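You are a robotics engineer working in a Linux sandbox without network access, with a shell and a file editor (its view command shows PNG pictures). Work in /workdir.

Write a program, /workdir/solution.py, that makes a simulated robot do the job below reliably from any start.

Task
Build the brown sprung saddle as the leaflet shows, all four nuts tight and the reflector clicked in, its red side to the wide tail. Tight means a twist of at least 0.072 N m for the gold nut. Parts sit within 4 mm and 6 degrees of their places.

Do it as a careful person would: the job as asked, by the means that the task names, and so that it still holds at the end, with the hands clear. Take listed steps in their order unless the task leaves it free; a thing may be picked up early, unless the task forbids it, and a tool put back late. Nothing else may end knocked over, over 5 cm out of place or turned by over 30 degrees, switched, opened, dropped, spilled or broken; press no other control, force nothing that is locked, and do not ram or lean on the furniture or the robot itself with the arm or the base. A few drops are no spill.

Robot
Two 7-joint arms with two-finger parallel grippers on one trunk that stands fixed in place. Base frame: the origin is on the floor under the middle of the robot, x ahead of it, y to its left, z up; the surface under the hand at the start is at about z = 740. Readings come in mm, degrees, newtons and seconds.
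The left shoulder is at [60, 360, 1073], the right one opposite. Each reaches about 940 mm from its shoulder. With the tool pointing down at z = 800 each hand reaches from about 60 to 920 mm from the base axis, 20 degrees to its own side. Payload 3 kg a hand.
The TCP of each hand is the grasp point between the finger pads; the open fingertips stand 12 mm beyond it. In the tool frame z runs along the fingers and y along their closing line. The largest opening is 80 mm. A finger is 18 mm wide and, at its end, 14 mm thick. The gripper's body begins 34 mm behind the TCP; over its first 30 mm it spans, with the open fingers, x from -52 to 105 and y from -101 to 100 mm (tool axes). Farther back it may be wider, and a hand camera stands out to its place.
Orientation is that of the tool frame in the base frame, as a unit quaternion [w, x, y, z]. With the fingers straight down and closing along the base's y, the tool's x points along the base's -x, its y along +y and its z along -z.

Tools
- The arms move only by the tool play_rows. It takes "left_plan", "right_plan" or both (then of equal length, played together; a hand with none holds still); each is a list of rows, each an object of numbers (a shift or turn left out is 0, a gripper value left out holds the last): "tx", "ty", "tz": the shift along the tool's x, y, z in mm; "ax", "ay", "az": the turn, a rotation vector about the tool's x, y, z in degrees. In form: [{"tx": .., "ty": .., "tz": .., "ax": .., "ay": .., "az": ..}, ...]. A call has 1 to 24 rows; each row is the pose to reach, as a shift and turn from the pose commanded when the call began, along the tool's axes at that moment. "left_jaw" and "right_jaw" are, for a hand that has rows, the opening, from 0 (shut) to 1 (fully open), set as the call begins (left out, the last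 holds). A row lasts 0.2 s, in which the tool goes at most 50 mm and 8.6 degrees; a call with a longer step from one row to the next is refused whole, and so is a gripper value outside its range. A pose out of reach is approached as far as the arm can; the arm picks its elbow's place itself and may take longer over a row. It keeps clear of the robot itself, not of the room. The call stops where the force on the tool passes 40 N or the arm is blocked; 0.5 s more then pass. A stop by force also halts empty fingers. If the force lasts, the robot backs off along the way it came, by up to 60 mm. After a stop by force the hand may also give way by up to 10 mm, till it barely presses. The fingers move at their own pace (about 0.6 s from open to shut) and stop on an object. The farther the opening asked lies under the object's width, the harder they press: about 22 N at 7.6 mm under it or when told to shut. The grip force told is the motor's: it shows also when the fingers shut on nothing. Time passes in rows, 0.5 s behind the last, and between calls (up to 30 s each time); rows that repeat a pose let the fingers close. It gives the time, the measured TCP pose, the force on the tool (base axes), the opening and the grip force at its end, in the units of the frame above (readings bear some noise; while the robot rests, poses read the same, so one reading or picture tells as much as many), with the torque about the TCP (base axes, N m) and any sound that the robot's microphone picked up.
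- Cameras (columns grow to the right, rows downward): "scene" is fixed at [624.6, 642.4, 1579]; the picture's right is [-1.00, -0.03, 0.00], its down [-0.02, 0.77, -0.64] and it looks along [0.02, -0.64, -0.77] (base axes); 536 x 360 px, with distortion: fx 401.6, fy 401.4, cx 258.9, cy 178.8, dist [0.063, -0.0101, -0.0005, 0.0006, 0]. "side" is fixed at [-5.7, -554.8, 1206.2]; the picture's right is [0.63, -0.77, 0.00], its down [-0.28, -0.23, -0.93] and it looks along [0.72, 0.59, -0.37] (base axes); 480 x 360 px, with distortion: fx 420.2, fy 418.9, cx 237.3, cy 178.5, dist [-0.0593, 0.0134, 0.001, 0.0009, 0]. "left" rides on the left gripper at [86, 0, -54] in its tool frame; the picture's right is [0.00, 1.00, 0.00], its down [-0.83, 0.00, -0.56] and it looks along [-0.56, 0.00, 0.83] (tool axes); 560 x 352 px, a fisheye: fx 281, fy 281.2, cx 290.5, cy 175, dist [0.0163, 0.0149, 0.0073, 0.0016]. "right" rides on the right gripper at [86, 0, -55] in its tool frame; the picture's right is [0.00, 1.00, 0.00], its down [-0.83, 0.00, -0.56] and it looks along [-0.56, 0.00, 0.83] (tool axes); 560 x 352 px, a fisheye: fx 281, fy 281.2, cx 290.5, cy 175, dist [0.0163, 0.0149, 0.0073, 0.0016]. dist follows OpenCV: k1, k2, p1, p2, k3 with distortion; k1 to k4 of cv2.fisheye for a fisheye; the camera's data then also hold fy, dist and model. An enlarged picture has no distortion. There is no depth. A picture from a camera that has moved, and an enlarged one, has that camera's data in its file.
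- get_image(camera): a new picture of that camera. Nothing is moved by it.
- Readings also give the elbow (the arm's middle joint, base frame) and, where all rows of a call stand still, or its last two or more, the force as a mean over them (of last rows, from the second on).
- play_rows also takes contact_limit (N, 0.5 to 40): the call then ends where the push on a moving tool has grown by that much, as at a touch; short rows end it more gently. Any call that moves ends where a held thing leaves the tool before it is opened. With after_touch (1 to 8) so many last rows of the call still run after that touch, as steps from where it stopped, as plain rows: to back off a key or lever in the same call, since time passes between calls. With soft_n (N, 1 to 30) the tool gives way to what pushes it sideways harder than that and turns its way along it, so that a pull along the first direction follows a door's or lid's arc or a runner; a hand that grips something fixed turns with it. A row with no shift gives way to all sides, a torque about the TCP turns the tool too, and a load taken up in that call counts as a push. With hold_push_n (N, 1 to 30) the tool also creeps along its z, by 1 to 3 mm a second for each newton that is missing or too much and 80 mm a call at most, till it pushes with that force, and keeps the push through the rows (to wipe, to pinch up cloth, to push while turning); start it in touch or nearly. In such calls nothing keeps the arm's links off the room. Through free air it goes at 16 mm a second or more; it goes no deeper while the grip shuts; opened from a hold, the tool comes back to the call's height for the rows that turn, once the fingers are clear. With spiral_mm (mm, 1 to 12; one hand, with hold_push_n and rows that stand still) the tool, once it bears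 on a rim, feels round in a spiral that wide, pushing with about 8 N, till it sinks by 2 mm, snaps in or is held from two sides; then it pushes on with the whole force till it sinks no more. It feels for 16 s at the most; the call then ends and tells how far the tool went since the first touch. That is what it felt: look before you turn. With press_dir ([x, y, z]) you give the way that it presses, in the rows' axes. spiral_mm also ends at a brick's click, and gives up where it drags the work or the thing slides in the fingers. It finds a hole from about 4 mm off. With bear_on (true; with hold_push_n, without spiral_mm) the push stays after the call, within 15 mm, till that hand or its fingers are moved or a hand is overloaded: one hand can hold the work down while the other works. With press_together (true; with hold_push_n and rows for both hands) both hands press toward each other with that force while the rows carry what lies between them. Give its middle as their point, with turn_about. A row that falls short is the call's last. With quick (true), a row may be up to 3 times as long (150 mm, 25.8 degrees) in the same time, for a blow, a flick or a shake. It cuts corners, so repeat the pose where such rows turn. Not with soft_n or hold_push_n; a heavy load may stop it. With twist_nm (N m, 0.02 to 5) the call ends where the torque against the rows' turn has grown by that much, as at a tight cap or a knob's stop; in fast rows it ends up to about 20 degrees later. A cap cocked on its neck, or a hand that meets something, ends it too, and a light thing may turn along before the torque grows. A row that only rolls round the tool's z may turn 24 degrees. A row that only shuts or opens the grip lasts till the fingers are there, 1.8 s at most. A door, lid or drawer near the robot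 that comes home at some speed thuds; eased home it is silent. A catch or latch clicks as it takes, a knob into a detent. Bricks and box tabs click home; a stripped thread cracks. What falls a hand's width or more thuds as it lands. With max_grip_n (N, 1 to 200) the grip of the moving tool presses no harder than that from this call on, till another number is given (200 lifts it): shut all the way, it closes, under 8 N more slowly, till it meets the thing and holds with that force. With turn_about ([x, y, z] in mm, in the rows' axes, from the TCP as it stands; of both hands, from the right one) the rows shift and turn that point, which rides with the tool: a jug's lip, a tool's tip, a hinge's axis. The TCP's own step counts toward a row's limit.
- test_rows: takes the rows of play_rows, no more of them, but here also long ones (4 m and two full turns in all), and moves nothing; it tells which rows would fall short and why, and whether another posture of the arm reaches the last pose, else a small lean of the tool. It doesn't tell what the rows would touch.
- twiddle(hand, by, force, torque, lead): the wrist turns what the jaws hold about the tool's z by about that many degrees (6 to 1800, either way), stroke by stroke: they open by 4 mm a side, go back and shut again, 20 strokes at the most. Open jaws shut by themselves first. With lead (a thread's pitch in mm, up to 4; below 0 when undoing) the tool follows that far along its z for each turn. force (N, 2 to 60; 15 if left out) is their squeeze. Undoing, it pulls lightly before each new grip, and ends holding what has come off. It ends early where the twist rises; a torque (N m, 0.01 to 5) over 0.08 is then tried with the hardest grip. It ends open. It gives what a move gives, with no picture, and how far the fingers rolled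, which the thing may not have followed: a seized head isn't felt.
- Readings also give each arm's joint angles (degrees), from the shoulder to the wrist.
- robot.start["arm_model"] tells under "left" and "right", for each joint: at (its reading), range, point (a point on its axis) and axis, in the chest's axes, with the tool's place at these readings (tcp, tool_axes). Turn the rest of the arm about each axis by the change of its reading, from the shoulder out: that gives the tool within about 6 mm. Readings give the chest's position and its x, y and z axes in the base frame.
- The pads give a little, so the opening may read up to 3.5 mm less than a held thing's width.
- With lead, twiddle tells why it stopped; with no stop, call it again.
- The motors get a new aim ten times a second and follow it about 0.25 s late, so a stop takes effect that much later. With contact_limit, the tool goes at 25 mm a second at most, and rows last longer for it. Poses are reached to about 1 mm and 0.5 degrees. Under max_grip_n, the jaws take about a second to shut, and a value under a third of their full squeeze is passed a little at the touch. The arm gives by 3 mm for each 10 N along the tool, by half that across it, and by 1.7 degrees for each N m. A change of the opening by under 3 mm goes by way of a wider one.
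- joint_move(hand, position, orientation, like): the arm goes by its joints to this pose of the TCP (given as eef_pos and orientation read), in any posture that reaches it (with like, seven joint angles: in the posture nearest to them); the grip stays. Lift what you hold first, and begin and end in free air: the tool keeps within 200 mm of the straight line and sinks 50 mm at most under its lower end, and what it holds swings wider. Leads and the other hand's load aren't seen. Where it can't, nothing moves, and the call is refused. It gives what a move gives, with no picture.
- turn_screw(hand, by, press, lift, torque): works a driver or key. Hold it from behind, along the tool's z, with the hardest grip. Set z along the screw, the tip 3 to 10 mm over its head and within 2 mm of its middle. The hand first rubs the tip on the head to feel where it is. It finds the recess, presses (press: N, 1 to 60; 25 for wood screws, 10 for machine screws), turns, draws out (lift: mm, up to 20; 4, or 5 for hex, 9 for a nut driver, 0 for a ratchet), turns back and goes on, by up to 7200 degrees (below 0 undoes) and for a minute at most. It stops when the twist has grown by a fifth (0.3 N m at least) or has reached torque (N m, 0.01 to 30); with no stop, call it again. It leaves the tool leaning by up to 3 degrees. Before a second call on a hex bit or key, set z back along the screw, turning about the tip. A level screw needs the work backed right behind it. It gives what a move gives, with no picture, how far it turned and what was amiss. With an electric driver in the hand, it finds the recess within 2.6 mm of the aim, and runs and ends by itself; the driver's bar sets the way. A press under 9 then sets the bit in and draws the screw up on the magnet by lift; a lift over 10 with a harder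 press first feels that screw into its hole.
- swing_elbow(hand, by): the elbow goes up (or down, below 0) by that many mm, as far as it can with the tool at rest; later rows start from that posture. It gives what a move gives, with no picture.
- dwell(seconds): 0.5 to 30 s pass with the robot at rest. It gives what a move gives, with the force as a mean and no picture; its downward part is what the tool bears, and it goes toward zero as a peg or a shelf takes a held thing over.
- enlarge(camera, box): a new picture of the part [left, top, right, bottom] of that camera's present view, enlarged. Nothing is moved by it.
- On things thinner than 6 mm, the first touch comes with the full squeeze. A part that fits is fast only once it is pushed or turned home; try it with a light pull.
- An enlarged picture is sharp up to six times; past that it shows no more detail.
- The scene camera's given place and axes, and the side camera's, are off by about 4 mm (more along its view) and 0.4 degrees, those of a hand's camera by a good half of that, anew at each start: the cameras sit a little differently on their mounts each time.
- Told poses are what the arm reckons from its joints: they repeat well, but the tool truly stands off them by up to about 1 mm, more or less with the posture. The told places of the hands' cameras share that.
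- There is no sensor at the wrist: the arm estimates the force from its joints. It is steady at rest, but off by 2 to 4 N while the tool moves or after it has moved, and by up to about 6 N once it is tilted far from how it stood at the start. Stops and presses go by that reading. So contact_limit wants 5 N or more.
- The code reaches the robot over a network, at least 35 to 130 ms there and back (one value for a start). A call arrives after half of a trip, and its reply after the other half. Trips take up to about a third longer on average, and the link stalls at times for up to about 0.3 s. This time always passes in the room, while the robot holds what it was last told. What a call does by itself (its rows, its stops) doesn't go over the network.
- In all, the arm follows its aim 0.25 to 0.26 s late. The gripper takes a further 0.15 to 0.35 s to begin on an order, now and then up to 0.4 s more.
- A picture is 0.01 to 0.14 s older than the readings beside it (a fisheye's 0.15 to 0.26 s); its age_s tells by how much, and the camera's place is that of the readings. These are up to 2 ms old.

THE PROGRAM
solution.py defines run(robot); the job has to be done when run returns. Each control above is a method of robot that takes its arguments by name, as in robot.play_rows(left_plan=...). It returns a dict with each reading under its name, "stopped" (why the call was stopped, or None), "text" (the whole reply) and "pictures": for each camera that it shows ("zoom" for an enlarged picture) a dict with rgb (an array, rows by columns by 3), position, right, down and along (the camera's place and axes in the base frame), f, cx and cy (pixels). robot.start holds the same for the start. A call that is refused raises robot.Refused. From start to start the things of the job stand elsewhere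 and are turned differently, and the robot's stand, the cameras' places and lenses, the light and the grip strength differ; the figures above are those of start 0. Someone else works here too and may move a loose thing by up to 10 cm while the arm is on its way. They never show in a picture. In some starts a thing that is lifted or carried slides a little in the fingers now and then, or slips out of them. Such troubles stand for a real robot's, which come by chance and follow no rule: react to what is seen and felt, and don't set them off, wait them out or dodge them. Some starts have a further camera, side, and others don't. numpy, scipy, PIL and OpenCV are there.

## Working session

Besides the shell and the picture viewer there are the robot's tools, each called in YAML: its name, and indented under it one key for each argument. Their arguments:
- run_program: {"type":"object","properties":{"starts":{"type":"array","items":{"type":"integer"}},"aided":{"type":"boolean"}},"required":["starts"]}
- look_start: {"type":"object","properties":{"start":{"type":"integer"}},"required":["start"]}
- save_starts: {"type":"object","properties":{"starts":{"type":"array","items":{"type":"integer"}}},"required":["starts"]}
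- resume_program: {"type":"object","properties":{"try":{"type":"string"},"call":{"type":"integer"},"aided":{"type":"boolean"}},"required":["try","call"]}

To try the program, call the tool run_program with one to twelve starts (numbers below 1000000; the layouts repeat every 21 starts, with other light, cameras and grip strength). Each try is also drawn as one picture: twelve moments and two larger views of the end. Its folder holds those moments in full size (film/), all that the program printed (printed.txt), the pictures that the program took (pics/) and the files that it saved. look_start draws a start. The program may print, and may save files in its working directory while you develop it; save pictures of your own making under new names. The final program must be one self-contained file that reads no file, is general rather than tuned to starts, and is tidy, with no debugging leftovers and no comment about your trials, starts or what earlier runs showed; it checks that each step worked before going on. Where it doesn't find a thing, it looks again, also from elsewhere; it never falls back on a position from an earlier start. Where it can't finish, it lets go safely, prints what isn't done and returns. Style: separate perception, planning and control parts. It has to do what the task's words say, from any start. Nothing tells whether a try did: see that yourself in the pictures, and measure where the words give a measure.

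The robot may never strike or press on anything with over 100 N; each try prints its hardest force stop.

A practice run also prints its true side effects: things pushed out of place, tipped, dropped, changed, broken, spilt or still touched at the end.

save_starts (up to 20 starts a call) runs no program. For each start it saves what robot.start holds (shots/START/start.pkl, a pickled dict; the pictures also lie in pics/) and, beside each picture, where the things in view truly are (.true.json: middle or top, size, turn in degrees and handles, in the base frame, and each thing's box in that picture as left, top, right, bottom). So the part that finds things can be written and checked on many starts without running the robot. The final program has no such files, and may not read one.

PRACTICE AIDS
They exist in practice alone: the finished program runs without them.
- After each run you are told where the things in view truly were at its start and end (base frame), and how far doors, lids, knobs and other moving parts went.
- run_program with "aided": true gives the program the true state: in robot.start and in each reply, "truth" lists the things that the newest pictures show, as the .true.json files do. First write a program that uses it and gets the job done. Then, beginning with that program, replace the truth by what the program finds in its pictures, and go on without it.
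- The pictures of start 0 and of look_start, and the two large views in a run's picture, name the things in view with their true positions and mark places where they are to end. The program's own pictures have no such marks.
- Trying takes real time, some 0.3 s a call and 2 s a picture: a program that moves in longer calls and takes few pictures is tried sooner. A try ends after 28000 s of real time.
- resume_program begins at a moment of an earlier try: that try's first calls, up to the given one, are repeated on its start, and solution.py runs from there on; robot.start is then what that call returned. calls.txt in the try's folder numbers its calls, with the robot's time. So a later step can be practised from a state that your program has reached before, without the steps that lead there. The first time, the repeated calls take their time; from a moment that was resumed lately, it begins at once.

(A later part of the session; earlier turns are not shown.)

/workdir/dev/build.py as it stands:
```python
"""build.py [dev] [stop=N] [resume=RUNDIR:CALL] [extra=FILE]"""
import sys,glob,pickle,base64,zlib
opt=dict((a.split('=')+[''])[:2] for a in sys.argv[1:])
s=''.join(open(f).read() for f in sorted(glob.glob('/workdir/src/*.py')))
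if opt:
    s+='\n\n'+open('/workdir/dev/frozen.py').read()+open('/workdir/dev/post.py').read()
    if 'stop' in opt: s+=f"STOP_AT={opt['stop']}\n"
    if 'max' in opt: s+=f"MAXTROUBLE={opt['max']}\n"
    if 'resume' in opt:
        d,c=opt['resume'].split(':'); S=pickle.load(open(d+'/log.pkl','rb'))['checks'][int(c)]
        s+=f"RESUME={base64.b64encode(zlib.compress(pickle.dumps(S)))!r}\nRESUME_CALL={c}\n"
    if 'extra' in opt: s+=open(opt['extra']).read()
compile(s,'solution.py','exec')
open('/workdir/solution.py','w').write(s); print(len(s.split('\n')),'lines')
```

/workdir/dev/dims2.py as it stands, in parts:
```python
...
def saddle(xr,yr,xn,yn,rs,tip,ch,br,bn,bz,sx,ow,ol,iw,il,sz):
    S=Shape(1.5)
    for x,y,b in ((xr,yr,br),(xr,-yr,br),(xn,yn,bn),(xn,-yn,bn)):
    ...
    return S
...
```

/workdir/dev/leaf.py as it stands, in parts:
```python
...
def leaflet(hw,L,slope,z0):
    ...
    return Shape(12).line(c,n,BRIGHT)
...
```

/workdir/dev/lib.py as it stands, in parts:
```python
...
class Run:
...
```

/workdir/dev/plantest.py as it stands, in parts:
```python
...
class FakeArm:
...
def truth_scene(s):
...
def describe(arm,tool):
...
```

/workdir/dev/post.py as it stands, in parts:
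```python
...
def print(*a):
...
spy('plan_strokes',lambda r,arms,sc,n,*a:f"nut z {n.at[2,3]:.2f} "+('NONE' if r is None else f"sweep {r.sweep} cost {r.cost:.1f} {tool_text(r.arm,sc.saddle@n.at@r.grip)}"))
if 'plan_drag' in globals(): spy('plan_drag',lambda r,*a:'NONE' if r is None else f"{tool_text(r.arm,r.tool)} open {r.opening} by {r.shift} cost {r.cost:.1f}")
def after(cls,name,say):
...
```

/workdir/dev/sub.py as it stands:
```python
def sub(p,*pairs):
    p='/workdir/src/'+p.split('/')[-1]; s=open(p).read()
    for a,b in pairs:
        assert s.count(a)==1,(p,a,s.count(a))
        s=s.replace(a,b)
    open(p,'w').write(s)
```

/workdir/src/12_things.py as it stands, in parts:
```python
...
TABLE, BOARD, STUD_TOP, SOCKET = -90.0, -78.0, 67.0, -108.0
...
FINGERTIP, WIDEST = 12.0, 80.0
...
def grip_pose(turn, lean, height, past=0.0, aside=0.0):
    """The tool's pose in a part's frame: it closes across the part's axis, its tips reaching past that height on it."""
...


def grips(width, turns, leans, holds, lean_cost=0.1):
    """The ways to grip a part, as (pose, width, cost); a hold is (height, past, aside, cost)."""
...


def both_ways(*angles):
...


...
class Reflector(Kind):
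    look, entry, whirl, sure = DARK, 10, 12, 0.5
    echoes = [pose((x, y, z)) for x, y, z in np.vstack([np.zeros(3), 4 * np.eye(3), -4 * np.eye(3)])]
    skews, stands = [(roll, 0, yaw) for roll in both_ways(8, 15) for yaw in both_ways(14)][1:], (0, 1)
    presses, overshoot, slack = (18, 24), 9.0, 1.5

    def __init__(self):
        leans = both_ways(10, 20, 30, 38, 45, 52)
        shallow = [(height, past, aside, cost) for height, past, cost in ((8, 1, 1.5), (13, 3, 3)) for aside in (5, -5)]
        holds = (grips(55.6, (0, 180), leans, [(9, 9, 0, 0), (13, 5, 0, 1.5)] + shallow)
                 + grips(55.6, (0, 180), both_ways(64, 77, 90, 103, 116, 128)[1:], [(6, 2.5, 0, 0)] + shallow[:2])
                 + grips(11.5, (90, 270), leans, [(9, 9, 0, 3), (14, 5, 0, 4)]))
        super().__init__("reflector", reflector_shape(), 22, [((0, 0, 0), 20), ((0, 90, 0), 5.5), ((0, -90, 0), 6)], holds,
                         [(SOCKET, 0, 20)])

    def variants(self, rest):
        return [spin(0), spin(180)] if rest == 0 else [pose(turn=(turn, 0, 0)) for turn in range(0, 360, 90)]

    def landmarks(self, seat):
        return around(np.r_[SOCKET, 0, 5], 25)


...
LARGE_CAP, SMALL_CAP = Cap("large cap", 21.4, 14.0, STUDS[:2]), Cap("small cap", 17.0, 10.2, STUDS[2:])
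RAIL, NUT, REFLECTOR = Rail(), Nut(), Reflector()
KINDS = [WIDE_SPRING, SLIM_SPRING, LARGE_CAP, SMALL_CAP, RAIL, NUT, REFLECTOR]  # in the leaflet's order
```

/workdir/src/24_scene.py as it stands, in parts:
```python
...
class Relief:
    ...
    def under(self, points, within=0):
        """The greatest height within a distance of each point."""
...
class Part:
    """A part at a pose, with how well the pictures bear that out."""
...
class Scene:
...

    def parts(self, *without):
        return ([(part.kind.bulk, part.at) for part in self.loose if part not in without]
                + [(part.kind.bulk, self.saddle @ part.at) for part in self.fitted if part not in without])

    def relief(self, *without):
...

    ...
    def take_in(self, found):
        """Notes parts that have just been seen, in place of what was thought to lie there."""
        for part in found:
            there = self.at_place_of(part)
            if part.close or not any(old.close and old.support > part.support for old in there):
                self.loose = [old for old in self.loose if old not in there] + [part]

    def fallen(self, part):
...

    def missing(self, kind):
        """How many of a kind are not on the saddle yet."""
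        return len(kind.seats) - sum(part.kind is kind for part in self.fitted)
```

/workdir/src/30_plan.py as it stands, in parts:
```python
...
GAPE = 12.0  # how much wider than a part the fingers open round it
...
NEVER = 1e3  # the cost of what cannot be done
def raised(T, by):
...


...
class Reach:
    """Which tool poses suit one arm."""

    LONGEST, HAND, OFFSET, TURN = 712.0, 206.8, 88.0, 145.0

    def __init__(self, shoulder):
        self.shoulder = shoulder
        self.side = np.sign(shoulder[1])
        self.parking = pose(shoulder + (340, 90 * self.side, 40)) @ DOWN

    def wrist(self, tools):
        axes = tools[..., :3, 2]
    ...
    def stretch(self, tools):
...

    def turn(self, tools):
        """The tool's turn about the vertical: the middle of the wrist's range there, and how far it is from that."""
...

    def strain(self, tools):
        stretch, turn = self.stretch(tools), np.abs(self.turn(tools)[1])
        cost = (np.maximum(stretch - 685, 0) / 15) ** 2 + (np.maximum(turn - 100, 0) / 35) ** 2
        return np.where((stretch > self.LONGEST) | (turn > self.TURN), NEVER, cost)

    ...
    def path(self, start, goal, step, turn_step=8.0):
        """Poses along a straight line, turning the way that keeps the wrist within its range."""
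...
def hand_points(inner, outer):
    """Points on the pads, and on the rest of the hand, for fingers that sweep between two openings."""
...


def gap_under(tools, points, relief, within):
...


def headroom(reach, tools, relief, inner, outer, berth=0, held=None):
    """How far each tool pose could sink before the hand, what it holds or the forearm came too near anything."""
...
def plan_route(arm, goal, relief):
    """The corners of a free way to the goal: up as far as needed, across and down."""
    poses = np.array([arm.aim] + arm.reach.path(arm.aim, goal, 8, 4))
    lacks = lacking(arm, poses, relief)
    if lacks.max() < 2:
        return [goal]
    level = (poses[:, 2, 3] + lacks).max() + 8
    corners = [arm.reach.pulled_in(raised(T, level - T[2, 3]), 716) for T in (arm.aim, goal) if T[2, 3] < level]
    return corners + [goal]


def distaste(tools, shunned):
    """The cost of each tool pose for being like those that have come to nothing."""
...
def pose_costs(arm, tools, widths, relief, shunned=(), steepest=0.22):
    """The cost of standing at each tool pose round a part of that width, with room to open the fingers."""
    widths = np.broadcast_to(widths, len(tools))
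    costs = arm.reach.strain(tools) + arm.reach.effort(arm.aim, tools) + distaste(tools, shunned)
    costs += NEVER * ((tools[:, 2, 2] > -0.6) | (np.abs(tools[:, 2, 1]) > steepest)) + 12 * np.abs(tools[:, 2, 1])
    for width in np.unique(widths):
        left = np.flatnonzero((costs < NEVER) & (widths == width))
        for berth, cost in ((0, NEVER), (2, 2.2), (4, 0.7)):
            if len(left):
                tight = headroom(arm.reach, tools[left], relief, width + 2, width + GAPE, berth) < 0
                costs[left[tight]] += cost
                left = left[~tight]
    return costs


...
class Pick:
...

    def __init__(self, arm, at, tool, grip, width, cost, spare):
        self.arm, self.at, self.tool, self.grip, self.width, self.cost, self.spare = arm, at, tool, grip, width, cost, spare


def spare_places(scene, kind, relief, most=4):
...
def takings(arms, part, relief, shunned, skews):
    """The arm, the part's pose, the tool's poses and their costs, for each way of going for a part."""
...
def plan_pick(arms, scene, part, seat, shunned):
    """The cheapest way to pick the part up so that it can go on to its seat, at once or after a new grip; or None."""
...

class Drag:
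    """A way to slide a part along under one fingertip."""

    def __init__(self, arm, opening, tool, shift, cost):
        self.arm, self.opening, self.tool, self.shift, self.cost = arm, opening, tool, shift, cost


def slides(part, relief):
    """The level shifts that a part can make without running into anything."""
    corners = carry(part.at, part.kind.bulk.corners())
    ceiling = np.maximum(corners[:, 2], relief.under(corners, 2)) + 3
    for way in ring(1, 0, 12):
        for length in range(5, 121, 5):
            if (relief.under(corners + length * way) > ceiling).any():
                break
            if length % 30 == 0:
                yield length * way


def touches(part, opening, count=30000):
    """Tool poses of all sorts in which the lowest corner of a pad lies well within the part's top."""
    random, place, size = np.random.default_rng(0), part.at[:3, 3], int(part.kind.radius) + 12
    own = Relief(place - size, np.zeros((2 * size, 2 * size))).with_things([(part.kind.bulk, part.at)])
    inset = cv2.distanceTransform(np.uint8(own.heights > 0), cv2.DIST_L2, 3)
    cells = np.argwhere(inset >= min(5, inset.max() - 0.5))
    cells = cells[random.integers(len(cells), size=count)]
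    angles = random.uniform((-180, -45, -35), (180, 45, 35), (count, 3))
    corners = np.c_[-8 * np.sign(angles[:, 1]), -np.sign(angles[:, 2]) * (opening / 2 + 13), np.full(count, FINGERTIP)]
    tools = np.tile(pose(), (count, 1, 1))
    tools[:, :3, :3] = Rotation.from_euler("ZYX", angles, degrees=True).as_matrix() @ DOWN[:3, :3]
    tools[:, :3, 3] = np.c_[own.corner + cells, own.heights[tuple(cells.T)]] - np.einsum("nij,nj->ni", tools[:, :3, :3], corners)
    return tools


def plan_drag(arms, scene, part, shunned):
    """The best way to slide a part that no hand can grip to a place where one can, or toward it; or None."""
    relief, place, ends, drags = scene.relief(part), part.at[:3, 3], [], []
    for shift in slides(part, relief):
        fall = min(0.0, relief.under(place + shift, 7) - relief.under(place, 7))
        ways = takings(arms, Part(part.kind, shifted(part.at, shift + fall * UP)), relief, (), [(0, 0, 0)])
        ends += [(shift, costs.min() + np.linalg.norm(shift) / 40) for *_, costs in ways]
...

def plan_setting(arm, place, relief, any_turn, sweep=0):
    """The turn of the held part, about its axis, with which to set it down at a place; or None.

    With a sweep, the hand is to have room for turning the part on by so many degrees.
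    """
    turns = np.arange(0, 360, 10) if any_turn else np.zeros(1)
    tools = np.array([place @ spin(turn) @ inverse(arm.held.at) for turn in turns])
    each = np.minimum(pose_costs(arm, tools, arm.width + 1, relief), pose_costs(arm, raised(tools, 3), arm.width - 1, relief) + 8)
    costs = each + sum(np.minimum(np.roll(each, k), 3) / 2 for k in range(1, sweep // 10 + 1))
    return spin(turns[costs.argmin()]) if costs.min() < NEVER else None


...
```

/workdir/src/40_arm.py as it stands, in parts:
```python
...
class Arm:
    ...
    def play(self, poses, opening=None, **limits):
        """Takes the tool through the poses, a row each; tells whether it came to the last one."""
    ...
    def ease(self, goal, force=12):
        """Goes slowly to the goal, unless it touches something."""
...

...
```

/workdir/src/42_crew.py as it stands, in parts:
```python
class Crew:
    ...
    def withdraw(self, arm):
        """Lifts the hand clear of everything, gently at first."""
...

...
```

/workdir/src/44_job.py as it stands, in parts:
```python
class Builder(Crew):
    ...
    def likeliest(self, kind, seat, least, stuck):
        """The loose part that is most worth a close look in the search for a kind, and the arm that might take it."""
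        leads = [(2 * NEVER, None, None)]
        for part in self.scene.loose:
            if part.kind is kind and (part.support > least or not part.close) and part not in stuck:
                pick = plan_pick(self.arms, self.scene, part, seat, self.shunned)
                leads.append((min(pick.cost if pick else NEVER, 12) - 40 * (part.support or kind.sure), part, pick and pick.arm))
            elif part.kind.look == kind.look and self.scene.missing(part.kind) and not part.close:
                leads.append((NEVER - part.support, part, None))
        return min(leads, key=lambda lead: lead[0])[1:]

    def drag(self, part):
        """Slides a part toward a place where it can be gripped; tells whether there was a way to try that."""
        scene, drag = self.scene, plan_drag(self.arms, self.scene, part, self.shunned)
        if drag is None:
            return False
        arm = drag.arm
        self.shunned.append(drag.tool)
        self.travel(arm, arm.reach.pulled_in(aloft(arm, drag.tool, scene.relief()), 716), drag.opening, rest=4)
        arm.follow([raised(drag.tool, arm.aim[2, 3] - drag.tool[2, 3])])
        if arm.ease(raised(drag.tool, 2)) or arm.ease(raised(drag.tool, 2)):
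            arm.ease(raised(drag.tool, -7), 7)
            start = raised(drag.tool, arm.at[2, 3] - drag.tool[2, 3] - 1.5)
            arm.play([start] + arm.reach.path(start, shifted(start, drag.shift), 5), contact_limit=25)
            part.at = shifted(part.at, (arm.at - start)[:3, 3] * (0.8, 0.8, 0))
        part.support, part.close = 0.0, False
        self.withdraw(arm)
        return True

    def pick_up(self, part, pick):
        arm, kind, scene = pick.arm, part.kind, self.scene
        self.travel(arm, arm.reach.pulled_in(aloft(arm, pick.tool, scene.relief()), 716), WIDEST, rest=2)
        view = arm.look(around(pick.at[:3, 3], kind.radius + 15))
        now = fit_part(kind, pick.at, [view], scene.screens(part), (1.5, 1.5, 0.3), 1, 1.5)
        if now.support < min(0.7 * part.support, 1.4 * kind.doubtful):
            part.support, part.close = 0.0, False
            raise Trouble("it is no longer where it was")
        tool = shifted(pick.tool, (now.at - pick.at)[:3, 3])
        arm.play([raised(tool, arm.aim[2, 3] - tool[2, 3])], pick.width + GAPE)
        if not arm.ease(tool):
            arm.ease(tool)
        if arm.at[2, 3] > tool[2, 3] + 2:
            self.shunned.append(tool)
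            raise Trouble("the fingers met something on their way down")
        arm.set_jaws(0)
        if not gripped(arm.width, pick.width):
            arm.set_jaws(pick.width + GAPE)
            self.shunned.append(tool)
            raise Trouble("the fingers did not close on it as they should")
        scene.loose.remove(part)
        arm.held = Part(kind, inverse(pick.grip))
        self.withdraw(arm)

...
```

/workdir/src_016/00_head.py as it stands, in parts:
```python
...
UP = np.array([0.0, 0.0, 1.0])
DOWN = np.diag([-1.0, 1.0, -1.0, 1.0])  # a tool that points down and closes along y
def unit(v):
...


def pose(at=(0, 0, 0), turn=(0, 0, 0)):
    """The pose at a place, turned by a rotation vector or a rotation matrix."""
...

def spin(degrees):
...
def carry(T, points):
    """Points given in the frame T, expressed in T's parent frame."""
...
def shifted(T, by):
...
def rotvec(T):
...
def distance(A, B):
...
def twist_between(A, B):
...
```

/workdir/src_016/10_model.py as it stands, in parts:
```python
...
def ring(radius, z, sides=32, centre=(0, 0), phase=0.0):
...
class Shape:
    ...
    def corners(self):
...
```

```bash
cd /workdir && cat > dev/explore.py <<'EOF'
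import sys; sys.path.insert(0,'dev')
from plantest import *
def room(reach,tools,relief,opening,inner=None):
    pads,rest=hand_points(opening if inner is None else inner,opening)
    out=np.full(len(tools),-1.)
    left=np.arange(len(tools))
    for b in range(0,9):
        ok=(gap_under(tools[left],pads,relief,min(b,1))>0.5)&(gap_under(tools[left],rest,relief,b)>b*0.6)
        left=left[ok]
        if not len(left): break
        out[left]=b
    return out
def sample(n,rng):
    a=rng.uniform((-180,-50,-40),(180,50,40),(n,3)); T=np.tile(pose(),(n,1,1))
    T[:,:3,:3]=Rotation.from_euler('ZYX',a,degrees=True).as_matrix()@DOWN[:3,:3]; return a,T
def report(name,arm,T,relief,o,a,inner=None):
    st=arm.reach.stretch(T); ok=(st<718)&(np.abs(arm.reach.turn(T)[1])<150)
    T,st,a=T[ok][:12000],st[ok][:12000],a[ok][:12000]
    if not len(T): return
    r=np.concatenate([room(arm.reach,T[i:i+3000],relief,o,inner) for i in range(0,len(T),3000)])
    if r.max()<0: return
    k=np.argmax(r-np.maximum(st-705,0)/4-100*(r<0))
    print(f"  {name:22s} open {o} n {(r>=0).sum():4d} room {r[k]} stretch {st[k]:.0f} angles {a[k].round()}",flush=True)
for s,kind in ((2,REFLECTOR),(8,SMALL_CAP),(10,LARGE_CAP)):
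    if s not in map(int,sys.argv[1:]): continue
    sc=truth_scene(s); arms=[FakeArm('left',1),FakeArm('right',-1)]
    for k in KINDS[:KINDS.index(kind)]:
        sc.loose=[p for p in sc.loose if p.kind is not k]; sc.fitted+=[Part(k,seat) for seat in k.seats]
    p=max((p for p in sc.loose if p.kind is kind),key=lambda p:p.at[0,3]-abs(p.at[1,3]-sc.saddle[1,3]))
    without,with_=sc.relief(p),sc.relief(); c=p.at[:3,3]; rng=np.random.default_rng(0); arm=arms[s==8]
    print(s,c)
    C=carry(p.at,kind.bulk.corners()); top=C[:,2].max()
    for o in (0,80):
        for deg in range(0,360,30):
            d=spin(deg)[:3,0]; a,T=sample(40000,rng)
            corner=np.c_[-9*np.sign(a[:,1]),-np.sign(a[:,2])*(o/2+14),np.full(len(a),12.)]
            back=-((C-c)@d).min()
            tgt=c-np.outer(back+rng.uniform(1,10,len(a)),d); tgt[:,2]=with_.under(c-back*d*.8)-rng.uniform(3,7,len(a))
            T[:,:3,3]=tgt-np.einsum('nij,nj->ni',T[:,:3,:3],corner)
            report(f'push {deg}',arm,T,with_,o,a)
            if kind is REFLECTOR: continue
            T[:,:3,3]=carry(p.at,(0,0,4))-np.einsum('nij,nj->ni',T[:,:3,:3],corner)
            hook=(-T[:,:3,2]@d>0.25)&(np.abs(a[:,1:]).min(1)>10)
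            report(f'hook {deg}',arm,T[hook],without,o,a[hook])
    if kind is not REFLECTOR:
        for o in (int(2*kind.radius+8),60,80):
            a,T=sample(100000,rng); slack=o/2-kind.radius-2
            off=np.c_[rng.uniform(-6,6,len(a)),rng.uniform(-slack,slack,len(a)),np.full(len(a),12.)]
            T[:,:3,3]=carry(p.at,(0,0,1))-np.einsum('nij,nj->ni',T[:,:3,:3],off)
            ok=np.abs(T[:,:3,1]@p.at[:3,2])<0.3
            report('grip',arm,T[ok],with_,o,np.c_[a,off[:,:2]][ok])
EOF
export OMP_NUM_THREADS=1; (timeout 550 python3 dev/explore.py 8 > /tmp/e1.txt & timeout 550 python3 dev/explore.py 10 2 > /tmp/e2.txt; wait); cat /tmp/e1.txt /tmp/e2.txt
```

```text
8 [ 812. -122.  749.]
  push 60                open 0 n    5 room 4.0 stretch 693 angles [-42.  31.  24.]
  push 90                open 0 n    6 room 3.0 stretch 695 angles [123. -30. -17.]
  push 120               open 0 n    7 room 1.0 stretch 704 angles [134.   2.  -8.]
  push 150               open 0 n   12 room 2.0 stretch 702 angles [133.   3. -11.]
  push 180               open 0 n    3 room 1.0 stretch 709 angles [138.   3. -11.]
  hook 300               open 0 n    3 room 0.0 stretch 712 angles [-40.  30.  24.]
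  hook 330               open 0 n    1 room 0.0 stretch 718 angles [-47.  33.  19.]
  push 60                open 80 n   50 room 8.0 stretch 704 angles [-35.  27.  32.]
  push 90                open 80 n   81 room 8.0 stretch 692 angles [174.   3.   8.]
  push 120               open 80 n   94 room 8.0 stretch 700 angles [ 5. -5. -3.]
  push 150               open 80 n   60 room 8.0 stretch 712 angles [12. -5. -2.]
  push 180               open 80 n   33 room 5.0 stretch 695 angles [ 12. -14.  -1.]
  push 210               open 80 n   15 room 6.0 stretch 709 angles [ 17. -11.  -1.]
  hook 210               open 80 n   48 room 7.0 stretch 702 angles [-21.  15.  36.]
  push 240               open 80 n    1 room 0.0 stretch 698 angles [-19.   9.  38.]
  hook 240               open 80 n   57 room 7.0 stretch 689 angles [-22.  11.  36.]
  push 270               open 80 n    4 room 2.0 stretch 714 angles [-14.  15.  38.]
  hook 270               open 80 n   56 room 7.0 stretch 689 angles [-21.  11.  38.]
  hook 300               open 80 n   45 room 7.0 stretch 698 angles [-18.  12.  36.]
  hook 330               open 80 n   31 room 7.0 stretch 697 angles [-19.  12.  35.]
2 [888.  31. 760.]
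  push 0                 open 0 n   21 room 8.0 stretch 707 angles [-173.   26.   34.]
  push 180               open 0 n    3 room 4.0 stretch 716 angles [-169.   42.   37.]
  push 270               open 0 n  337 room 8.0 stretch 701 angles [-164.   30.   36.]
  push 0                 open 80 n    2 room 6.0 stretch 715 angles [-169.   25.   -7.]
  push 180               open 80 n   19 room 7.0 stretch 716 angles [-160.   39.   -3.]
  push 270               open 80 n  692 room 8.0 stretch 702 angles [-165.   32.   -7.]
10 [874.  87. 746.]
  hook 60                open 0 n    1 room 1.0 stretch 712 angles [180.  21.  30.]
  hook 90                open 0 n    8 room 5.0 stretch 714 angles [-174.   18.   27.]
  hook 120               open 0 n   15 room 4.0 stretch 711 angles [-174.   19.   28.]
  hook 150               open 0 n   20 room 5.0 stretch 712 angles [-175.   20.   26.]
  push 180               open 0 n    5 room 3.0 stretch 718 angles [-164.   33.   27.]
  hook 180               open 0 n   21 room 7.0 stretch 717 angles [-173.   18.   22.]
  push 210               open 0 n   21 room 8.0 stretch 718 angles [-167.   27.   22.]
  hook 210               open 0 n    5 room 2.0 stretch 715 angles [-170.   22.   14.]
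  push 240               open 0 n   15 room 7.0 stretch 705 angles [-170.   27.   27.]
  push 270               open 0 n   45 room 8.0 stretch 713 angles [-125.   21.   19.]
  push 300               open 0 n   20 room 4.0 stretch 701 angles [-121.    0.   24.]
  hook 60                open 80 n    7 room 6.0 stretch 717 angles [178.  18.  39.]
  hook 90                open 80 n   36 room 4.0 stretch 716 angles [-80. -36.  28.]
  hook 120               open 80 n   30 room 8.0 stretch 718 angles [-85. -36.  29.]
  hook 150               open 80 n   35 room 6.0 stretch 715 angles [-83. -37.  29.]
  push 180               open 80 n   34 room 8.0 stretch 713 angles [-159.   30.   -1.]
  hook 180               open 80 n   38 room 6.0 stretch 714 angles [-85. -35.  32.]
  push 210               open 80 n   95 room 8.0 stretch 706 angles [-174.   31.   38.]
  hook 210               open 80 n   18 room 3.0 stretch 712 angles [-85. -34.  33.]
  push 240               open 80 n  191 room 8.0 stretch 700 angles [148.  40. -10.]
  hook 240               open 80 n    4 room 4.0 stretch 716 angles [-157.   23.  -11.]
  push 270               open 80 n  280 room 8.0 stretch 701 angles [150.  29. -10.]
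  push 300               open 80 n  149 room 8.0 stretch 698 angles [154.  25.  -4.]
  push 330               open 80 n    1 room 0.0 stretch 708 angles [-80. -32.  21.]
```

```bash
cd /workdir && cat > dev/explore2.py <<'EOF'
import sys; sys.path.insert(0,'dev')
src=open('dev/explore.py').read(); exec(src[:src.index('for s,kind in')])
sc=truth_scene(2); arms=[FakeArm('left',1),FakeArm('right',-1)]; kind=REFLECTOR
for k in KINDS[:KINDS.index(kind)]:
    sc.loose=[p for p in sc.loose if p.kind is not k]; sc.fitted+=[Part(k,seat) for seat in k.seats]
p=sc.loose[0]; rel=sc.relief(p); arm=arms[0]; rng=np.random.default_rng(0)
print(p.at)
for name,turns,width,asides in (('thick',(90,270),11.5,(-24,-20,-10,0,10,20,24)),('long',(0,180),55.6,(-6,0,6))):
  for turn in turns:
   for roll in both_ways(8,15,22,28,34):
    best=[]
    for lean,yaw,aside,height in itertools.product(both_ways(10,20,30,38,45,52),both_ways(14,25),asides,(8,12,14)):
        if name=='thick': G=spin(turn)@pose((aside,0,height),(0,lean,0))@DOWN@pose((0,0,2-FINGERTIP))
        else: G=grip_pose(turn,lean,height,2,aside)
        best.append((p.at@G@pose((0,0,6),(roll,0,yaw))@pose((0,0,-6)),(lean,yaw,aside,height)))
    T=np.array([b[0] for b in best]); a=np.array([b[1] for b in best])
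    report(f'{name} turn {turn} roll {roll}',arm,T,rel,int(width+12+abs(roll)/4),a,int(width+2))
EOF
OMP_NUM_THREADS=2 timeout 550 python3 dev/explore2.py
```

```text
[[ -1.     0.05   0.   888.  ]
 [ -0.05  -1.     0.    31.  ]
 [  0.     0.     1.   760.  ]
 [  0.     0.     0.     1.  ]]
  thick turn 90 roll -22 open 29 n    8 room 8.0 stretch 718 angles [-20  25 -24  14]
  thick turn 90 roll -28 open 30 n    4 room 8.0 stretch 713 angles [-10  25 -24  14]
  thick turn 90 roll -34 open 32 n    2 room 2.0 stretch 711 angles [  0  25 -24  14]
  thick turn 270 roll 22 open 29 n    4 room 6.0 stretch 713 angles [30 14 24 14]
  long turn 0 roll -15   open 71 n    8 room 2.0 stretch 712 angles [ 38 -14   6  14]
  long turn 0 roll -22   open 73 n    9 room 8.0 stretch 717 angles [ 30 -14   6  14]
  long turn 0 roll -28   open 74 n    7 room 3.0 stretch 715 angles [30  0  0 14]
  long turn 0 roll -34   open 76 n    2 room 5.0 stretch 716 angles [30  0  0 14]
```

```bash
cd /workdir && grep -n "716" src/*.py && python3 - <<'EOF'
import sys; sys.path.insert(0,'dev')
from sub import sub
s=open('src/30_plan.py').read()
a=s.index('class Drag:'); b=s.index('def plan_setting(arm')
s=s[:a]+'''class Drag:
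    """A way to slide a part along with one fingertip, which is either hooked into its bore or stands behind it."""

    def __init__(self, arm, opening, hooked, tool, shift, cost):
        self.arm, self.opening, self.hooked, self.tool, self.shift, self.cost = arm, opening, hooked, tool, shift, cost


def slides(arms, part, relief):
    """For each way in which a part can slide to where it can be gripped, the best shift and its cost."""
    place, corners = part.at[:3, 3], carry(part.at, part.kind.bulk.corners())
    ceiling = np.maximum(corners[:, 2], relief.under(corners, 2)) + 3
    for way in ring(1, 0, 12):
        ends = []
        for length in range(5, 121, 5):
            if (relief.under(corners + length * way) > ceiling).any():
                break
            if length % 30 == 0:
                fall = min(0.0, relief.under(place + length * way, 7) - relief.under(place, 7))
                there = Part(part.kind, shifted(part.at, length * way + fall * UP))
                ends += [(length * way, costs.min() + length / 40) for *_, costs in takings(arms, there, relief, (), [(0, 0, 0)])]
        if ends:
            yield min(ends, key=lambda end: end[1])


def fingertip_poses(part, way, opening, hooked, count=30000):
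    """Tool poses of all sorts in which the lowest corner of a pad can take a part along a way."""
    random, kind = np.random.default_rng(0), part.kind
    angles = random.uniform((-180, -45, -40), (180, 45, 40), (count, 3))
    tools = np.tile(pose(), (count, 1, 1))
    tools[:, :3, :3] = Rotation.from_euler("ZYX", angles, degrees=True).as_matrix() @ DOWN[:3, :3]
    tips = np.c_[-9 * np.sign(angles[:, 1]), -np.sign(angles[:, 2]) * (opening / 2 + 14), np.full(count, FINGERTIP)]
    tools[:, :3, 3] = -np.einsum("nij,nj->ni", tools[:, :3, :3], tips)
    corners = carry(part.at, kind.bulk.corners()) - part.at[:3, 3]
    if hooked:  # a corner that sinks into the bore takes the part along if its steep side goes first
        tools = tools[(tools[:, :3, 2] @ way < -0.25) & (np.abs(tools[:, 2, :2]).min(1) > 0.15)]
        tools[:, :3, 3] += carry(part.at, (0, 0, kind.bulk.corners()[:, 2].max() - 2)) + way
    else:
        low, top = corners[:, 2].min(), corners[:, 2].max()
        tools[:, :3, 3] += (part.at[:3, 3] + np.outer((corners @ way).min() - random.uniform(3, 12, count), way)
                            + np.outer(random.uniform(low + 2, min(low + 14, top - 5), count), UP))
    return tools


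def plan_drag(arms, scene, part, shunned):
    """The best way to slide a part that no hand can grip to a place where one can, or toward it; or None."""
    relief, shares, drags = scene.relief(part), np.linspace(0, 1, 7), []
    starts = {False: scene.relief()} | ({True: relief} if part.kind.turns and part.at[2, 2] > 0.8 else {})
    for (shift, last), arm, opening, hooked in itertools.product(slides(arms, part, relief), arms, (0, WIDEST), starts):
        tools = fingertip_poses(part, unit(shift), opening, hooked)
        tools = tools[arm.reach.strain(tools) < NEVER][:1500]
        tools = tools[headroom(arm.reach, tools, starts[hooked], opening, opening, -2) > 0][:100]
        if len(tools):
            way = np.array([shifted(tools, share * shift) for share in shares])
            free, *roomy = (headroom(arm.reach, way, relief, opening, opening, berth).reshape(way.shape[:2]) > 0
                            for berth in (-2, 0, 3))
            got = shares[np.cumprod(free & (arm.reach.strain(way) < NEVER), axis=0).sum(0) - 1]
            costs = (last + arm.reach.strain(tools) / 2 + distaste(tools, shunned) + 20 * (1 - got) + 4 * (1 - np.array(roomy)).max(1).sum(0)
                     - 20 * hooked * np.abs(tools[:, 2, :2]).min(1) + NEVER * (got * np.linalg.norm(shift) < 14))
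            k = costs.argmin()
            drags.append(Drag(arm, opening, hooked, tools[k], got[k] * shift, costs[k]))
    return min((drag for drag in drags if drag.cost < NEVER / 2), key=lambda drag: drag.cost, default=None)


'''+s[b:]
open('src/30_plan.py','w').write(s)
sub('30_plan.py',
('LONGEST, HAND, OFFSET, TURN = 712.0,','LONGEST, HAND, OFFSET, TURN = 716.0,'),
('''        cost = (np.maximum(stretch - 685, 0) / 15) ** 2 + (np.maximum(turn - 100, 0) / 35) ** 2
''','''        cost = (np.maximum(stretch - 685, 0) / 15) ** 2 + 2 * np.maximum(stretch - 711, 0) + (np.maximum(turn - 100, 0) / 35) ** 2
'''),
('raised(T, level - T[2, 3]), 716)','raised(T, level - T[2, 3]))'),
('''    def __init__(self, arm, at, tool, grip, width, cost, spare):
        self.arm, self.at, self.tool, self.grip, self.width, self.cost, self.spare = arm, at, tool, grip, width, cost, spare
''','''    def __init__(self, arm, at, tool, grip, width, cost, spare):
        self.arm, self.at, self.tool, self.grip, self.width, self.cost, self.spare = arm, at, tool, grip, width, cost, spare
        self.opening = width + twist_between(tool, at @ grip) / 4 + GAPE
'''))
sub('12_things.py',
('''    skews, stands = [(roll, 0, yaw) for roll in both_ways(8, 15) for yaw in both_ways(14)][1:], (0, 1)
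''','''    skews, stands = [(roll, 0, yaw) for roll in both_ways(8, 15, 22, 28) for yaw in both_ways(14, 25)][1:], (0, 1)
'''),
('''                 + grips(11.5, (90, 270), leans, [(9, 9, 0, 3), (14, 5, 0, 4)]))
''','''                 + grips(11.5, (90, 270), leans, [(9, 9, 0, 3), (14, 5, 0, 4)])
                 + [(shifted(grip, (0, end, 0)), width, cost) for end in (-23, 23)
                    for grip, width, cost in grips(11.5, (90, 270), leans, [(14, 2, 0, 7)])])
'''),
('''                         [(SOCKET, 0, 20)])
''','''                         [(SOCKET, 0, 20)])
        self.steepest = np.minimum(0.55, 15.6 / self.widths)
'''))
s=open('src/42_crew.py').read().replace(', 716)',')'); open('src/42_crew.py','w').write(s)
s=open('src/44_job.py').read().replace(', 716)',')').replace('pick.width + GAPE','pick.opening')
a=s.index('        if arm.ease(raised(drag.tool, 2))'); b=s.index('        part.support, part.close = 0.0, False\n        self.withdraw(arm)\n        return True')
s=s[:a]+'''        start = raised(drag.tool, 4 * drag.hooked)
        if arm.ease(start) or arm.ease(start):
            if drag.hooked:
                arm.ease(raised(drag.tool, -5), 7)
                start = raised(drag.tool, min(arm.at[2, 3] - drag.tool[2, 3] - 1.5, 0))
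            arm.play([start] + arm.reach.path(start, shifted(start, drag.shift), 5), contact_limit=25)
            part.at = shifted(part.at, (arm.at - start)[:3, 3] * (0.8, 0.8, 0))
'''+s[b:]
open('src/44_job.py','w').write(s)
p=open('dev/post.py').read()
p=p.replace('open {r.opening} by','open {r.opening} hooked {r.hooked} slopes {np.degrees(np.arcsin(r.tool[2,:2]))} by')
open('dev/post.py','w').write(p)
EOF
grep -n "716" src/*.py
cat > dev/dragtest.py <<'EOF'
import sys; sys.path.insert(0,'dev')
from plantest import *
def trial(s,sc,arms,p,seat):
    for again in range(4):
        t0=time.time(); k=plan_pick(arms,sc,p,seat,[])
        if k: print(s,p.kind.name,'pick',round(k.cost,1),describe(k.arm,k.tool),'skew',round(twist_between(k.tool,k.at@k.grip)),'w',k.width,k.spare is not None,round(time.time()-t0,1)); return
        t0=time.time(); d=plan_drag(arms,sc,p,[])
        print(s,p.kind.name,None if d is None else (d.arm.name,describe(d.arm,d.tool),d.opening,d.hooked,np.degrees(np.arcsin(d.tool[2,:2])).round(),d.shift,round(d.cost,1)),round(time.time()-t0,1))
        if d is None: break
        p.at=shifted(p.at,d.shift)
sc=truth_scene(2); arms=[FakeArm('left',1),FakeArm('right',-1)]
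for k in KINDS[:-1]:
    sc.loose=[p for p in sc.loose if p.kind is not k]; sc.fitted+=[Part(k,seat) for seat in k.seats]
at=sc.loose[0].at
for d in ((0,0,0),(2,-2,0),(-2,2,0),(1,1,-1.5)):
    sc.loose[0].at=shifted(at,d); trial(2,sc,arms,sc.loose[0],REFLECTOR.seats[0])
for run,ks in (('017_start8',(78,129)),('017_start10',(60,))):
    R=Run(run)
    for k in ks:
        arms,sc,p,seat,_=R[k]['args']; trial(run,sc,arms,p,seat)
EOF
timeout 550 python3 dev/dragtest.py
```

```text
src/30_plan.py:140:    corners = [arm.reach.pulled_in(raised(T, level - T[2, 3]), 716) for T in (arm.aim, goal) if T[2, 3] < level]
src/42_crew.py:39:            top = arm.reach.pulled_in(raised(arm.aim, rise + 1), 716)
src/42_crew.py:62:            self.travel(arm, arm.reach.pulled_in(raised(side, rise), 716), None if arm.held else WIDEST, rest=2)
src/44_job.py:75:        self.travel(arm, arm.reach.pulled_in(aloft(arm, drag.tool, scene.relief()), 716), drag.opening, rest=4)
src/44_job.py:88:        self.travel(arm, arm.reach.pulled_in(aloft(arm, pick.tool, scene.relief()), 716), WIDEST, rest=2)
src/30_plan.py:30:    LONGEST, HAND, OFFSET, TURN = 716.0, 206.8, 88.0, 145.0
2 reflector pick 37.9 lean 39 turn -95 str 714 skew 26 w 11.5 True 1.8
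2 reflector None 0.5
2 reflector pick 32.4 lean 39 turn -95 str 711 skew 26 w 11.5 True 1.8
2 reflector pick 41.0 lean 31 turn -110 str 715 skew 38 w 11.5 True 1.7
017_start8 small cap None 0.2
017_start8 small cap None 0.2
017_start10 large cap None 0.6
```

```bash
cd /workdir && cat > dev/dragdbg.py <<'EOF'
import sys; sys.path.insert(0,'dev')
from plantest import *
for run,ks in (('017_start8',(78,)),('017_start10',(60,))):
    R=Run(run)
    for k in ks:
        arms,sc,p,seat,_=R[k]['args']; relief=sc.relief(p)
        print(run,p.at[:3,3],p.at[:3,2],sc.board[:3,3],rotvec(sc.board),sc.saddle[:3,3],sc.leaflet[:3,3],rotvec(sc.leaflet))
        print([(q.kind.name,(q.at[:3,3]-sc.board[:3,3]).round().tolist(),round(q.support,2)) for q in sc.loose])
        for shift,last in slides(arms,p,relief):
            print(shift,last)
            for arm,o,h in itertools.product(arms,(0,80),(True,False)):
                T=fingertip_poses(p,unit(shift),o,h); T=T[arm.reach.strain(T)<NEVER]
                if len(T):
                    r=headroom(arm.reach,T[:6000],relief if h else sc.relief(),o,o,-2); print('   ',arm.name,o,h,len(T),(r>0).sum(),r.max())
EOF
timeout 550 python3 dev/dragdbg.py
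```

```text
017_start8 [ 810.93 -122.48  748.71] [ 0.37 -0.02  0.93] [639.44 -99.57 830.07] [ 0.17 -0.25 -0.05] [639.64 -99.77 829.89] [886.57 -57.64 736.79] [ 0.07 -0.21  2.86]
[('rail frame', [77.0, 246.0, -66.0], 0.84), ('nut', [9.0, -190.0, -65.0], 0.5), ('nut', [10.0, -245.0, -64.0], 0.46), ('nut', [59.0, -190.0, -62.0], 0.47), ('nut', [158.0, -42.0, -64.0], 0.29), ('reflector', [155.0, -215.0, -71.0], 0.51), ('reflector', [292.0, -173.0, -60.0], 0.54), ('reflector', [-219.0, -372.0, -66.0], 0.36), ('reflector', [184.0, 437.0, -66.0], 0.48), ('reflector', [10.0, 245.0, -55.0], 0.41), ('reflector', [12.0, 208.0, -51.0], 0.32), ('nut', [62.0, -246.0, -62.0], 0.61), ('reflector', [163.0, 32.0, -71.0], 0.25), ('small cap', [171.0, -23.0, -81.0], 0.67)]
017_start10 [874.46  87.41 745.63] [ 0.01 -0.    1.  ] [690.65  -0.27 830.14] [ 0.09 -0.11  0.03] [691.15   0.64 829.49] [956.9   64.5  732.45] [ 0.24  0.3  -0.68]
[('reflector', [185.0, 435.0, -67.0], 0.43), ('reflector', [41.0, -107.0, -61.0], 0.26), ('reflector', [279.0, -160.0, -60.0], 0.36), ('small cap', [171.0, -302.0, -83.0], 0.66), ('small cap', [-57.0, -344.0, -74.0], 0.56), ('rail frame', [76.0, 246.0, -66.0], 0.81), ('nut', [61.0, -189.0, -68.0], 0.5), ('nut', [61.0, -244.0, -63.0], 0.51), ('nut', [9.0, -244.0, -63.0], 0.53), ('nut', [238.0, 438.0, -81.0], 0.3), ('nut', [209.0, 435.0, -83.0], 0.26), ('reflector', [150.0, -25.0, -58.0], 0.36), ('reflector', [146.0, 447.0, -71.0], 0.34), ('reflector', [293.0, 448.0, -66.0], 0.27), ('reflector', [5.0, -339.0, -59.0], 0.58), ('nut', [9.0, -190.0, -62.0], 0.72), ('large cap', [184.0, 88.0, -85.0], 0.64)]
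```

```bash
cd /workdir && python3 - <<'EOF'
import sys; sys.path.insert(0,'dev')
from sub import sub
sub('24_scene.py',
('''    def parts(self, *without):
        return ([(part.kind.bulk, part.at) for part in self.loose if part not in without]
''','''    def is_credible(self, part):
        """Whether a loose part is borne out nearly as well as the best ones of its kind, as many as there can be."""
        best = sorted((other.support for other in self.loose if other.kind is part.kind), reverse=True)[:self.missing(part.kind)]
        return bool(best) and part.support >= 0.75 * best[-1]

    def parts(self, *without):
        return ([(part.kind.bulk, part.at) for part in self.loose if part not in without and self.is_credible(part)]
'''))
for f in ('dev/dragdbg.py','dev/dragtest.py'):
    s=open(f).read().replace("arms,sc,p,seat,_=R[k]['args'];","arms,sc,p,seat,_=R[k]['args']; p=min(sc.loose,key=lambda q:distance(q.at,p.at));"); open(f,'w').write(s)
EOF
timeout 550 python3 dev/dragdbg.py | grep -v "^\[('"; timeout 300 python3 dev/dragtest.py
```

```text
017_start8 [ 810.93 -122.48  748.71] [ 0.37 -0.02  0.93] [639.44 -99.57 830.07] [ 0.17 -0.25 -0.05] [639.64 -99.77 829.89] [886.57 -57.64 736.79] [ 0.07 -0.21  2.86]
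[  -0. -120.    0.] 12.221196909355198
    left 0 False 1356 0 -57.60369873046875
    left 80 True 2 0 -164.15789794921875
    left 80 False 1338 0 -45.43536376953125
    right 0 True 3051 0 -5.84088134765625
    right 0 False 11417 0 -16.862060546875
    right 80 True 2984 21 4.902099609375
    right 80 False 11496 0 -21.4642333984375
[ 45.   -77.94   0.  ] 7.485216912527139
    left 0 False 2459 0 -62.33404541015625
    left 80 False 2000 0 -57.5216064453125
    right 0 True 1820 0 -5.84088134765625
    right 0 False 12970 0 -38.4986572265625
    right 80 True 1800 19 2.7188720703125
    right 80 False 13137 0 -27.2071533203125
[ 51.96 -30.     0.  ] 10.06718536823905
    left 0 False 2748 0 -69.90521240234375
    left 80 False 2186 0 -68.9085693359375
    right 0 True 595 0 -6.01947021484375
    right 0 False 14098 0 -41.80926513671875
    right 80 True 690 12 2.37518310546875
    right 80 False 14487 0 -36.7935791015625
017_start10 [874.46  87.41 745.63] [ 0.01 -0.    1.  ] [690.65  -0.27 830.14] [ 0.09 -0.11  0.03] [691.15   0.64 829.49] [956.9   64.5  732.45] [ 0.24  0.3  -0.68]
[45.   77.94  0.  ] 20.017233522055218
    left 0 True 341 0 -4.05047607421875
    left 0 False 4438 0 -23.46514892578125
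    left 80 True 408 0 -9.1051025390625
    left 80 False 3624 0 -27.38507080078125
    right 80 False 20 0 -74.0074462890625
[ 0. 90.  0.] 4.946627144486016
    left 0 True 1266 1 0.20599365234375
    left 0 False 2605 0 -19.8511962890625
    left 80 True 1050 2 0.60528564453125
    left 80 False 2134 0 -20.47991943359375
2 reflector pick 37.9 lean 39 turn -95 str 714 skew 26 w 11.5 True 2.0
2 reflector None 0.5
2 reflector pick 32.4 lean 39 turn -95 str 711 skew 26 w 11.5 True 1.9
2 reflector pick 41.0 lean 31 turn -110 str 715 skew 38 w 11.5 True 1.9
017_start8 small cap ('right', 'lean 43 turn -44 str 699', 80.0, True, array([24., 34.]), array([ 22.5 , -38.97,   0.  ]), np.float64(17.9)) 3.1
017_start8 small cap ('right', 'lean 42 turn -58 str 688', 80.0, True, array([21., 34.]), array([ -0., -30.,   0.]), np.float64(-1.6)) 4.8
017_start8 small cap pick 8.5 lean 13 turn 179 str 672 skew 0 w 34.0 False 0.6
017_start8 small cap ('right', 'lean 43 turn -44 str 698', 80.0, True, array([24., 34.]), array([ -0., -90.,   0.]), np.float64(9.1)) 3.1
017_start8 small cap pick 9.5 lean 1 turn 180 str 686 skew 0 w 34.0 True 1.7
017_start10 large cap ('left', 'lean 28 turn -175 str 713', 0, True, array([21., 17.]), array([ 0., 90.,  0.]), np.float64(10.6)) 1.8
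017_start10 large cap pick 4.8 lean 20 turn -10 str 696 skew 0 w 42.8 False 0.8
```

```bash
cd /workdir && python3 - <<'EOF'
import sys; sys.path.insert(0,'dev')
from sub import sub
s=open('src/30_plan.py').read()
a=s.index('def fingertip_poses'); b=s.index('def plan_setting(arm')
s=s[:a]+'''def fingertip_poses(part, way, opening, hooked, choices):
    """Tool poses with the lowest corner of a pad in the part's bore or behind the part.

    Each choice gives the tool's turn, lean and roll, and how far behind the part and how high its corner is to be.
    """
    tools, corners = np.tile(pose(), (len(choices), 1, 1)), part.kind.bulk.corners()
    tools[:, :3, :3] = Rotation.from_euler("ZYX", choices[:, :3], degrees=True).as_matrix() @ DOWN[:3, :3]
    tips = np.c_[-np.sign(choices[:, 1:3]) * (9, opening / 2 + 14), np.full(len(choices), FINGERTIP)]
    if hooked:
        places = carry(part.at, (0, 0, corners[:, 2].max() - 2)) + way
    else:
        corners = corners @ part.at[:3, :3].T
        heights = np.minimum(corners[:, 2].min() + choices[:, 4], corners[:, 2].max() - 5)
        places = part.at[:3, 3] + np.outer((corners @ way).min() - choices[:, 3], way) + np.outer(heights, UP)
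    tools[:, :3, 3] = places - np.einsum("nij,nj->ni", tools[:, :3, :3], tips)
    return tools


def best_fingertip_poses(reach, part, way, opening, hooked, relief):
    """The roomiest poses from which a fingertip can take a part along a way, and their costs."""
    random, low, high = np.random.default_rng(0), np.array([-180, -45, -40, 3, 2]), np.array([180, 45, 40, 12, 14])
    choices = random.uniform(low, high, (20000, 5))
    for spread in (6, 3, 0):
        tools = fingertip_poses(part, way, opening, hooked, choices)
        slope = np.abs(tools[:, 2, :2]).min(1)  # a corner that sinks into the bore holds there if its steep side goes first
        holds = (tools[:, :3, 2] @ way < -0.25) & (slope > 0.15) if hooked else True
        kept = np.flatnonzero((reach.strain(tools) < NEVER) & holds)[:1000]
        if not len(kept):
            return tools[:0], np.zeros(0)
        rooms = np.array([headroom(reach, tools[kept], relief, opening, opening, berth) for berth in (-2, 2)])
        costs = (reach.strain(tools[kept]) / 3 - 2 * np.minimum(rooms[0], 2) - np.clip(rooms[1], -12, 0) / 4
                 - 15 * hooked * np.minimum(slope[kept], 0.4))
        best = np.argsort(costs)[:30]
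        parents = choices[kept[best]]
        choices = np.vstack([parents, np.clip(np.tile(parents, (15, 1)) + random.normal(0, spread, (15 * len(best), 5)), low, high)])
    best = best[rooms[0, best] > -2]
    return tools[kept[best]], costs[best]


def plan_drag(arms, scene, part, shunned):
    """The best way to slide a part that no hand can grip to a place where one can, or toward it; or None."""
    relief, shares, drags = scene.relief(part), np.linspace(0, 1, 7), []
    starts = {False: scene.relief()} | ({True: relief} if part.kind.turns and part.at[2, 2] > 0.8 else {})
    ends = sorted(slides(arms, part, relief), key=lambda end: end[1])[:5]
    for (shift, last), arm, opening, hooked in itertools.product(ends, arms, (0, WIDEST), starts):
        tools, costs = best_fingertip_poses(arm.reach, part, unit(shift), opening, hooked, starts[hooked])
        if len(tools):
            way = np.array([shifted(tools, share * shift) for share in shares])
            free = headroom(arm.reach, way, relief, opening, opening, -2).reshape(way.shape[:2]) > -2
            got = shares[np.cumprod(free & (arm.reach.strain(way) < NEVER), axis=0).sum(0) - 1]
            costs = costs + last + distaste(tools, shunned) + 20 * (1 - got)
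            drags += [Drag(arm, opening, hooked, tool, share * shift, cost) for tool, share, cost in zip(tools, got, costs)
                      if np.linalg.norm(share * shift) > 14]
    return min(drags, key=lambda drag: drag.cost, default=None)


'''+s[b:]
open('src/30_plan.py','w').write(s)
sub('30_plan.py',('for berth, cost in ((0, NEVER), (2, 2.2), (4, 0.7)):','for berth, cost in ((-2, NEVER), (0, 15), (2, 2.2), (4, 0.7)):'))
EOF
timeout 500 python3 dev/dragtest.py
```

```text
2 reflector pick 37.9 lean 39 turn -95 str 714 skew 26 w 11.5 True 1.8
2 reflector None 0.5
2 reflector pick 32.4 lean 39 turn -95 str 711 skew 26 w 11.5 True 2.2
2 reflector pick 41.0 lean 31 turn -110 str 715 skew 38 w 11.5 True 2.4
017_start8 small cap ('right', 'lean 42 turn -40 str 709', 80.0, True, array([24., 32.]), array([ -0., -80.,   0.]), np.float64(9.7)) 4.1
017_start8 small cap pick 22.0 lean 1 turn 180 str 687 skew 0 w 34.0 False 2.2
017_start8 small cap ('right', 'lean 42 turn -38 str 705', 80.0, True, array([22., 33.]), array([ -0., -90.,   0.]), np.float64(-0.2)) 3.9
017_start8 small cap pick 9.5 lean 1 turn 180 str 686 skew 0 w 34.0 True 2.1
017_start10 large cap ('left', 'lean 32 turn -178 str 712', 0, True, array([20., 23.]), array([ 0., 90.,  0.]), np.float64(-1.2)) 2.1
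017_start10 large cap pick 4.8 lean 20 turn -10 str 696 skew 0 w 42.8 False 1.0
```

```bash
cd /workdir && python3 - <<'EOF'
import sys; sys.path.insert(0,'dev')
from sub import sub
sub('12_things.py',('both_ways(8, 15, 22, 28) for yaw in both_ways(14, 25)','both_ways(8, 15, 21, 26, 31) for yaw in both_ways(14, 22, 30)'),('for end in (-23, 23)','for end in (-26, 26)'),('leans, [(14, 2, 0, 7)])','both_ways(*range(5, 46, 5)), [(15, 2, 0, 7)])'))
EOF
cat > dev/t2.py <<'EOF'
src=open('dev/dragtest.py').read(); exec(src[:src.index('for d in ((0')])
rng=np.random.default_rng(1)
for d in [(0,0,0),(2,-2,0),(3,-3,-1)]+list(rng.normal(0,1.3,(4,3))):
    sc.loose[0].at=shifted(at,d)@spin(rng.normal(0,2)); trial(2,sc,arms,sc.loose[0],REFLECTOR.seats[0])
EOF
timeout 500 python3 dev/t2.py
```

```text
2 reflector pick 34.0 lean 32 turn -110 str 712 skew 38 w 11.5 True 2.6
2 reflector pick 39.2 lean 32 turn -117 str 713 skew 43 w 11.5 True 1.9
2 reflector pick 43.2 lean 32 turn -117 str 715 skew 43 w 11.5 True 1.9
2 reflector pick 31.3 lean 42 turn -93 str 711 skew 25 w 11.5 True 1.9
2 reflector pick 30.9 lean 42 turn -94 str 711 skew 25 w 11.5 True 1.9
2 reflector pick 32.4 lean 32 turn -109 str 710 skew 38 w 11.5 True 1.9
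2 reflector pick 34.5 lean 32 turn -110 str 712 skew 38 w 11.5 True 1.8
```

```bash
cd /workdir && python3 - <<'EOF'
import sys; sys.path.insert(0,'dev')
from sub import sub
sub('44_job.py',('''            elif part.kind.look == kind.look and self.scene.missing(part.kind) and not part.close:
                leads.append((NEVER - part.support, part, None))
''','''            elif part.kind.look == kind.look and not part.close and self.scene.has_too_many(part.kind):
                leads.append((NEVER + part.support, part, None))
'''))
sub('24_scene.py',('''            if part.close or not any(old.close and old.support > part.support for old in there):
''','''            if part.close or not any(old.close and old.support > part.support for old in there):
                part.close |= any(old.close and old.kind is part.kind and old.support > old.kind.sure for old in there)
'''),
('''    def missing(self, kind):''','''    def has_too_many(self, kind):
        return sum(part.kind is kind for part in self.loose) > self.missing(kind)

    def missing(self, kind):'''))
EOF
python3 dev/build.py dev resume=runs/017_start10:148 stop=3 max=0
```

```text
2104 lines
```

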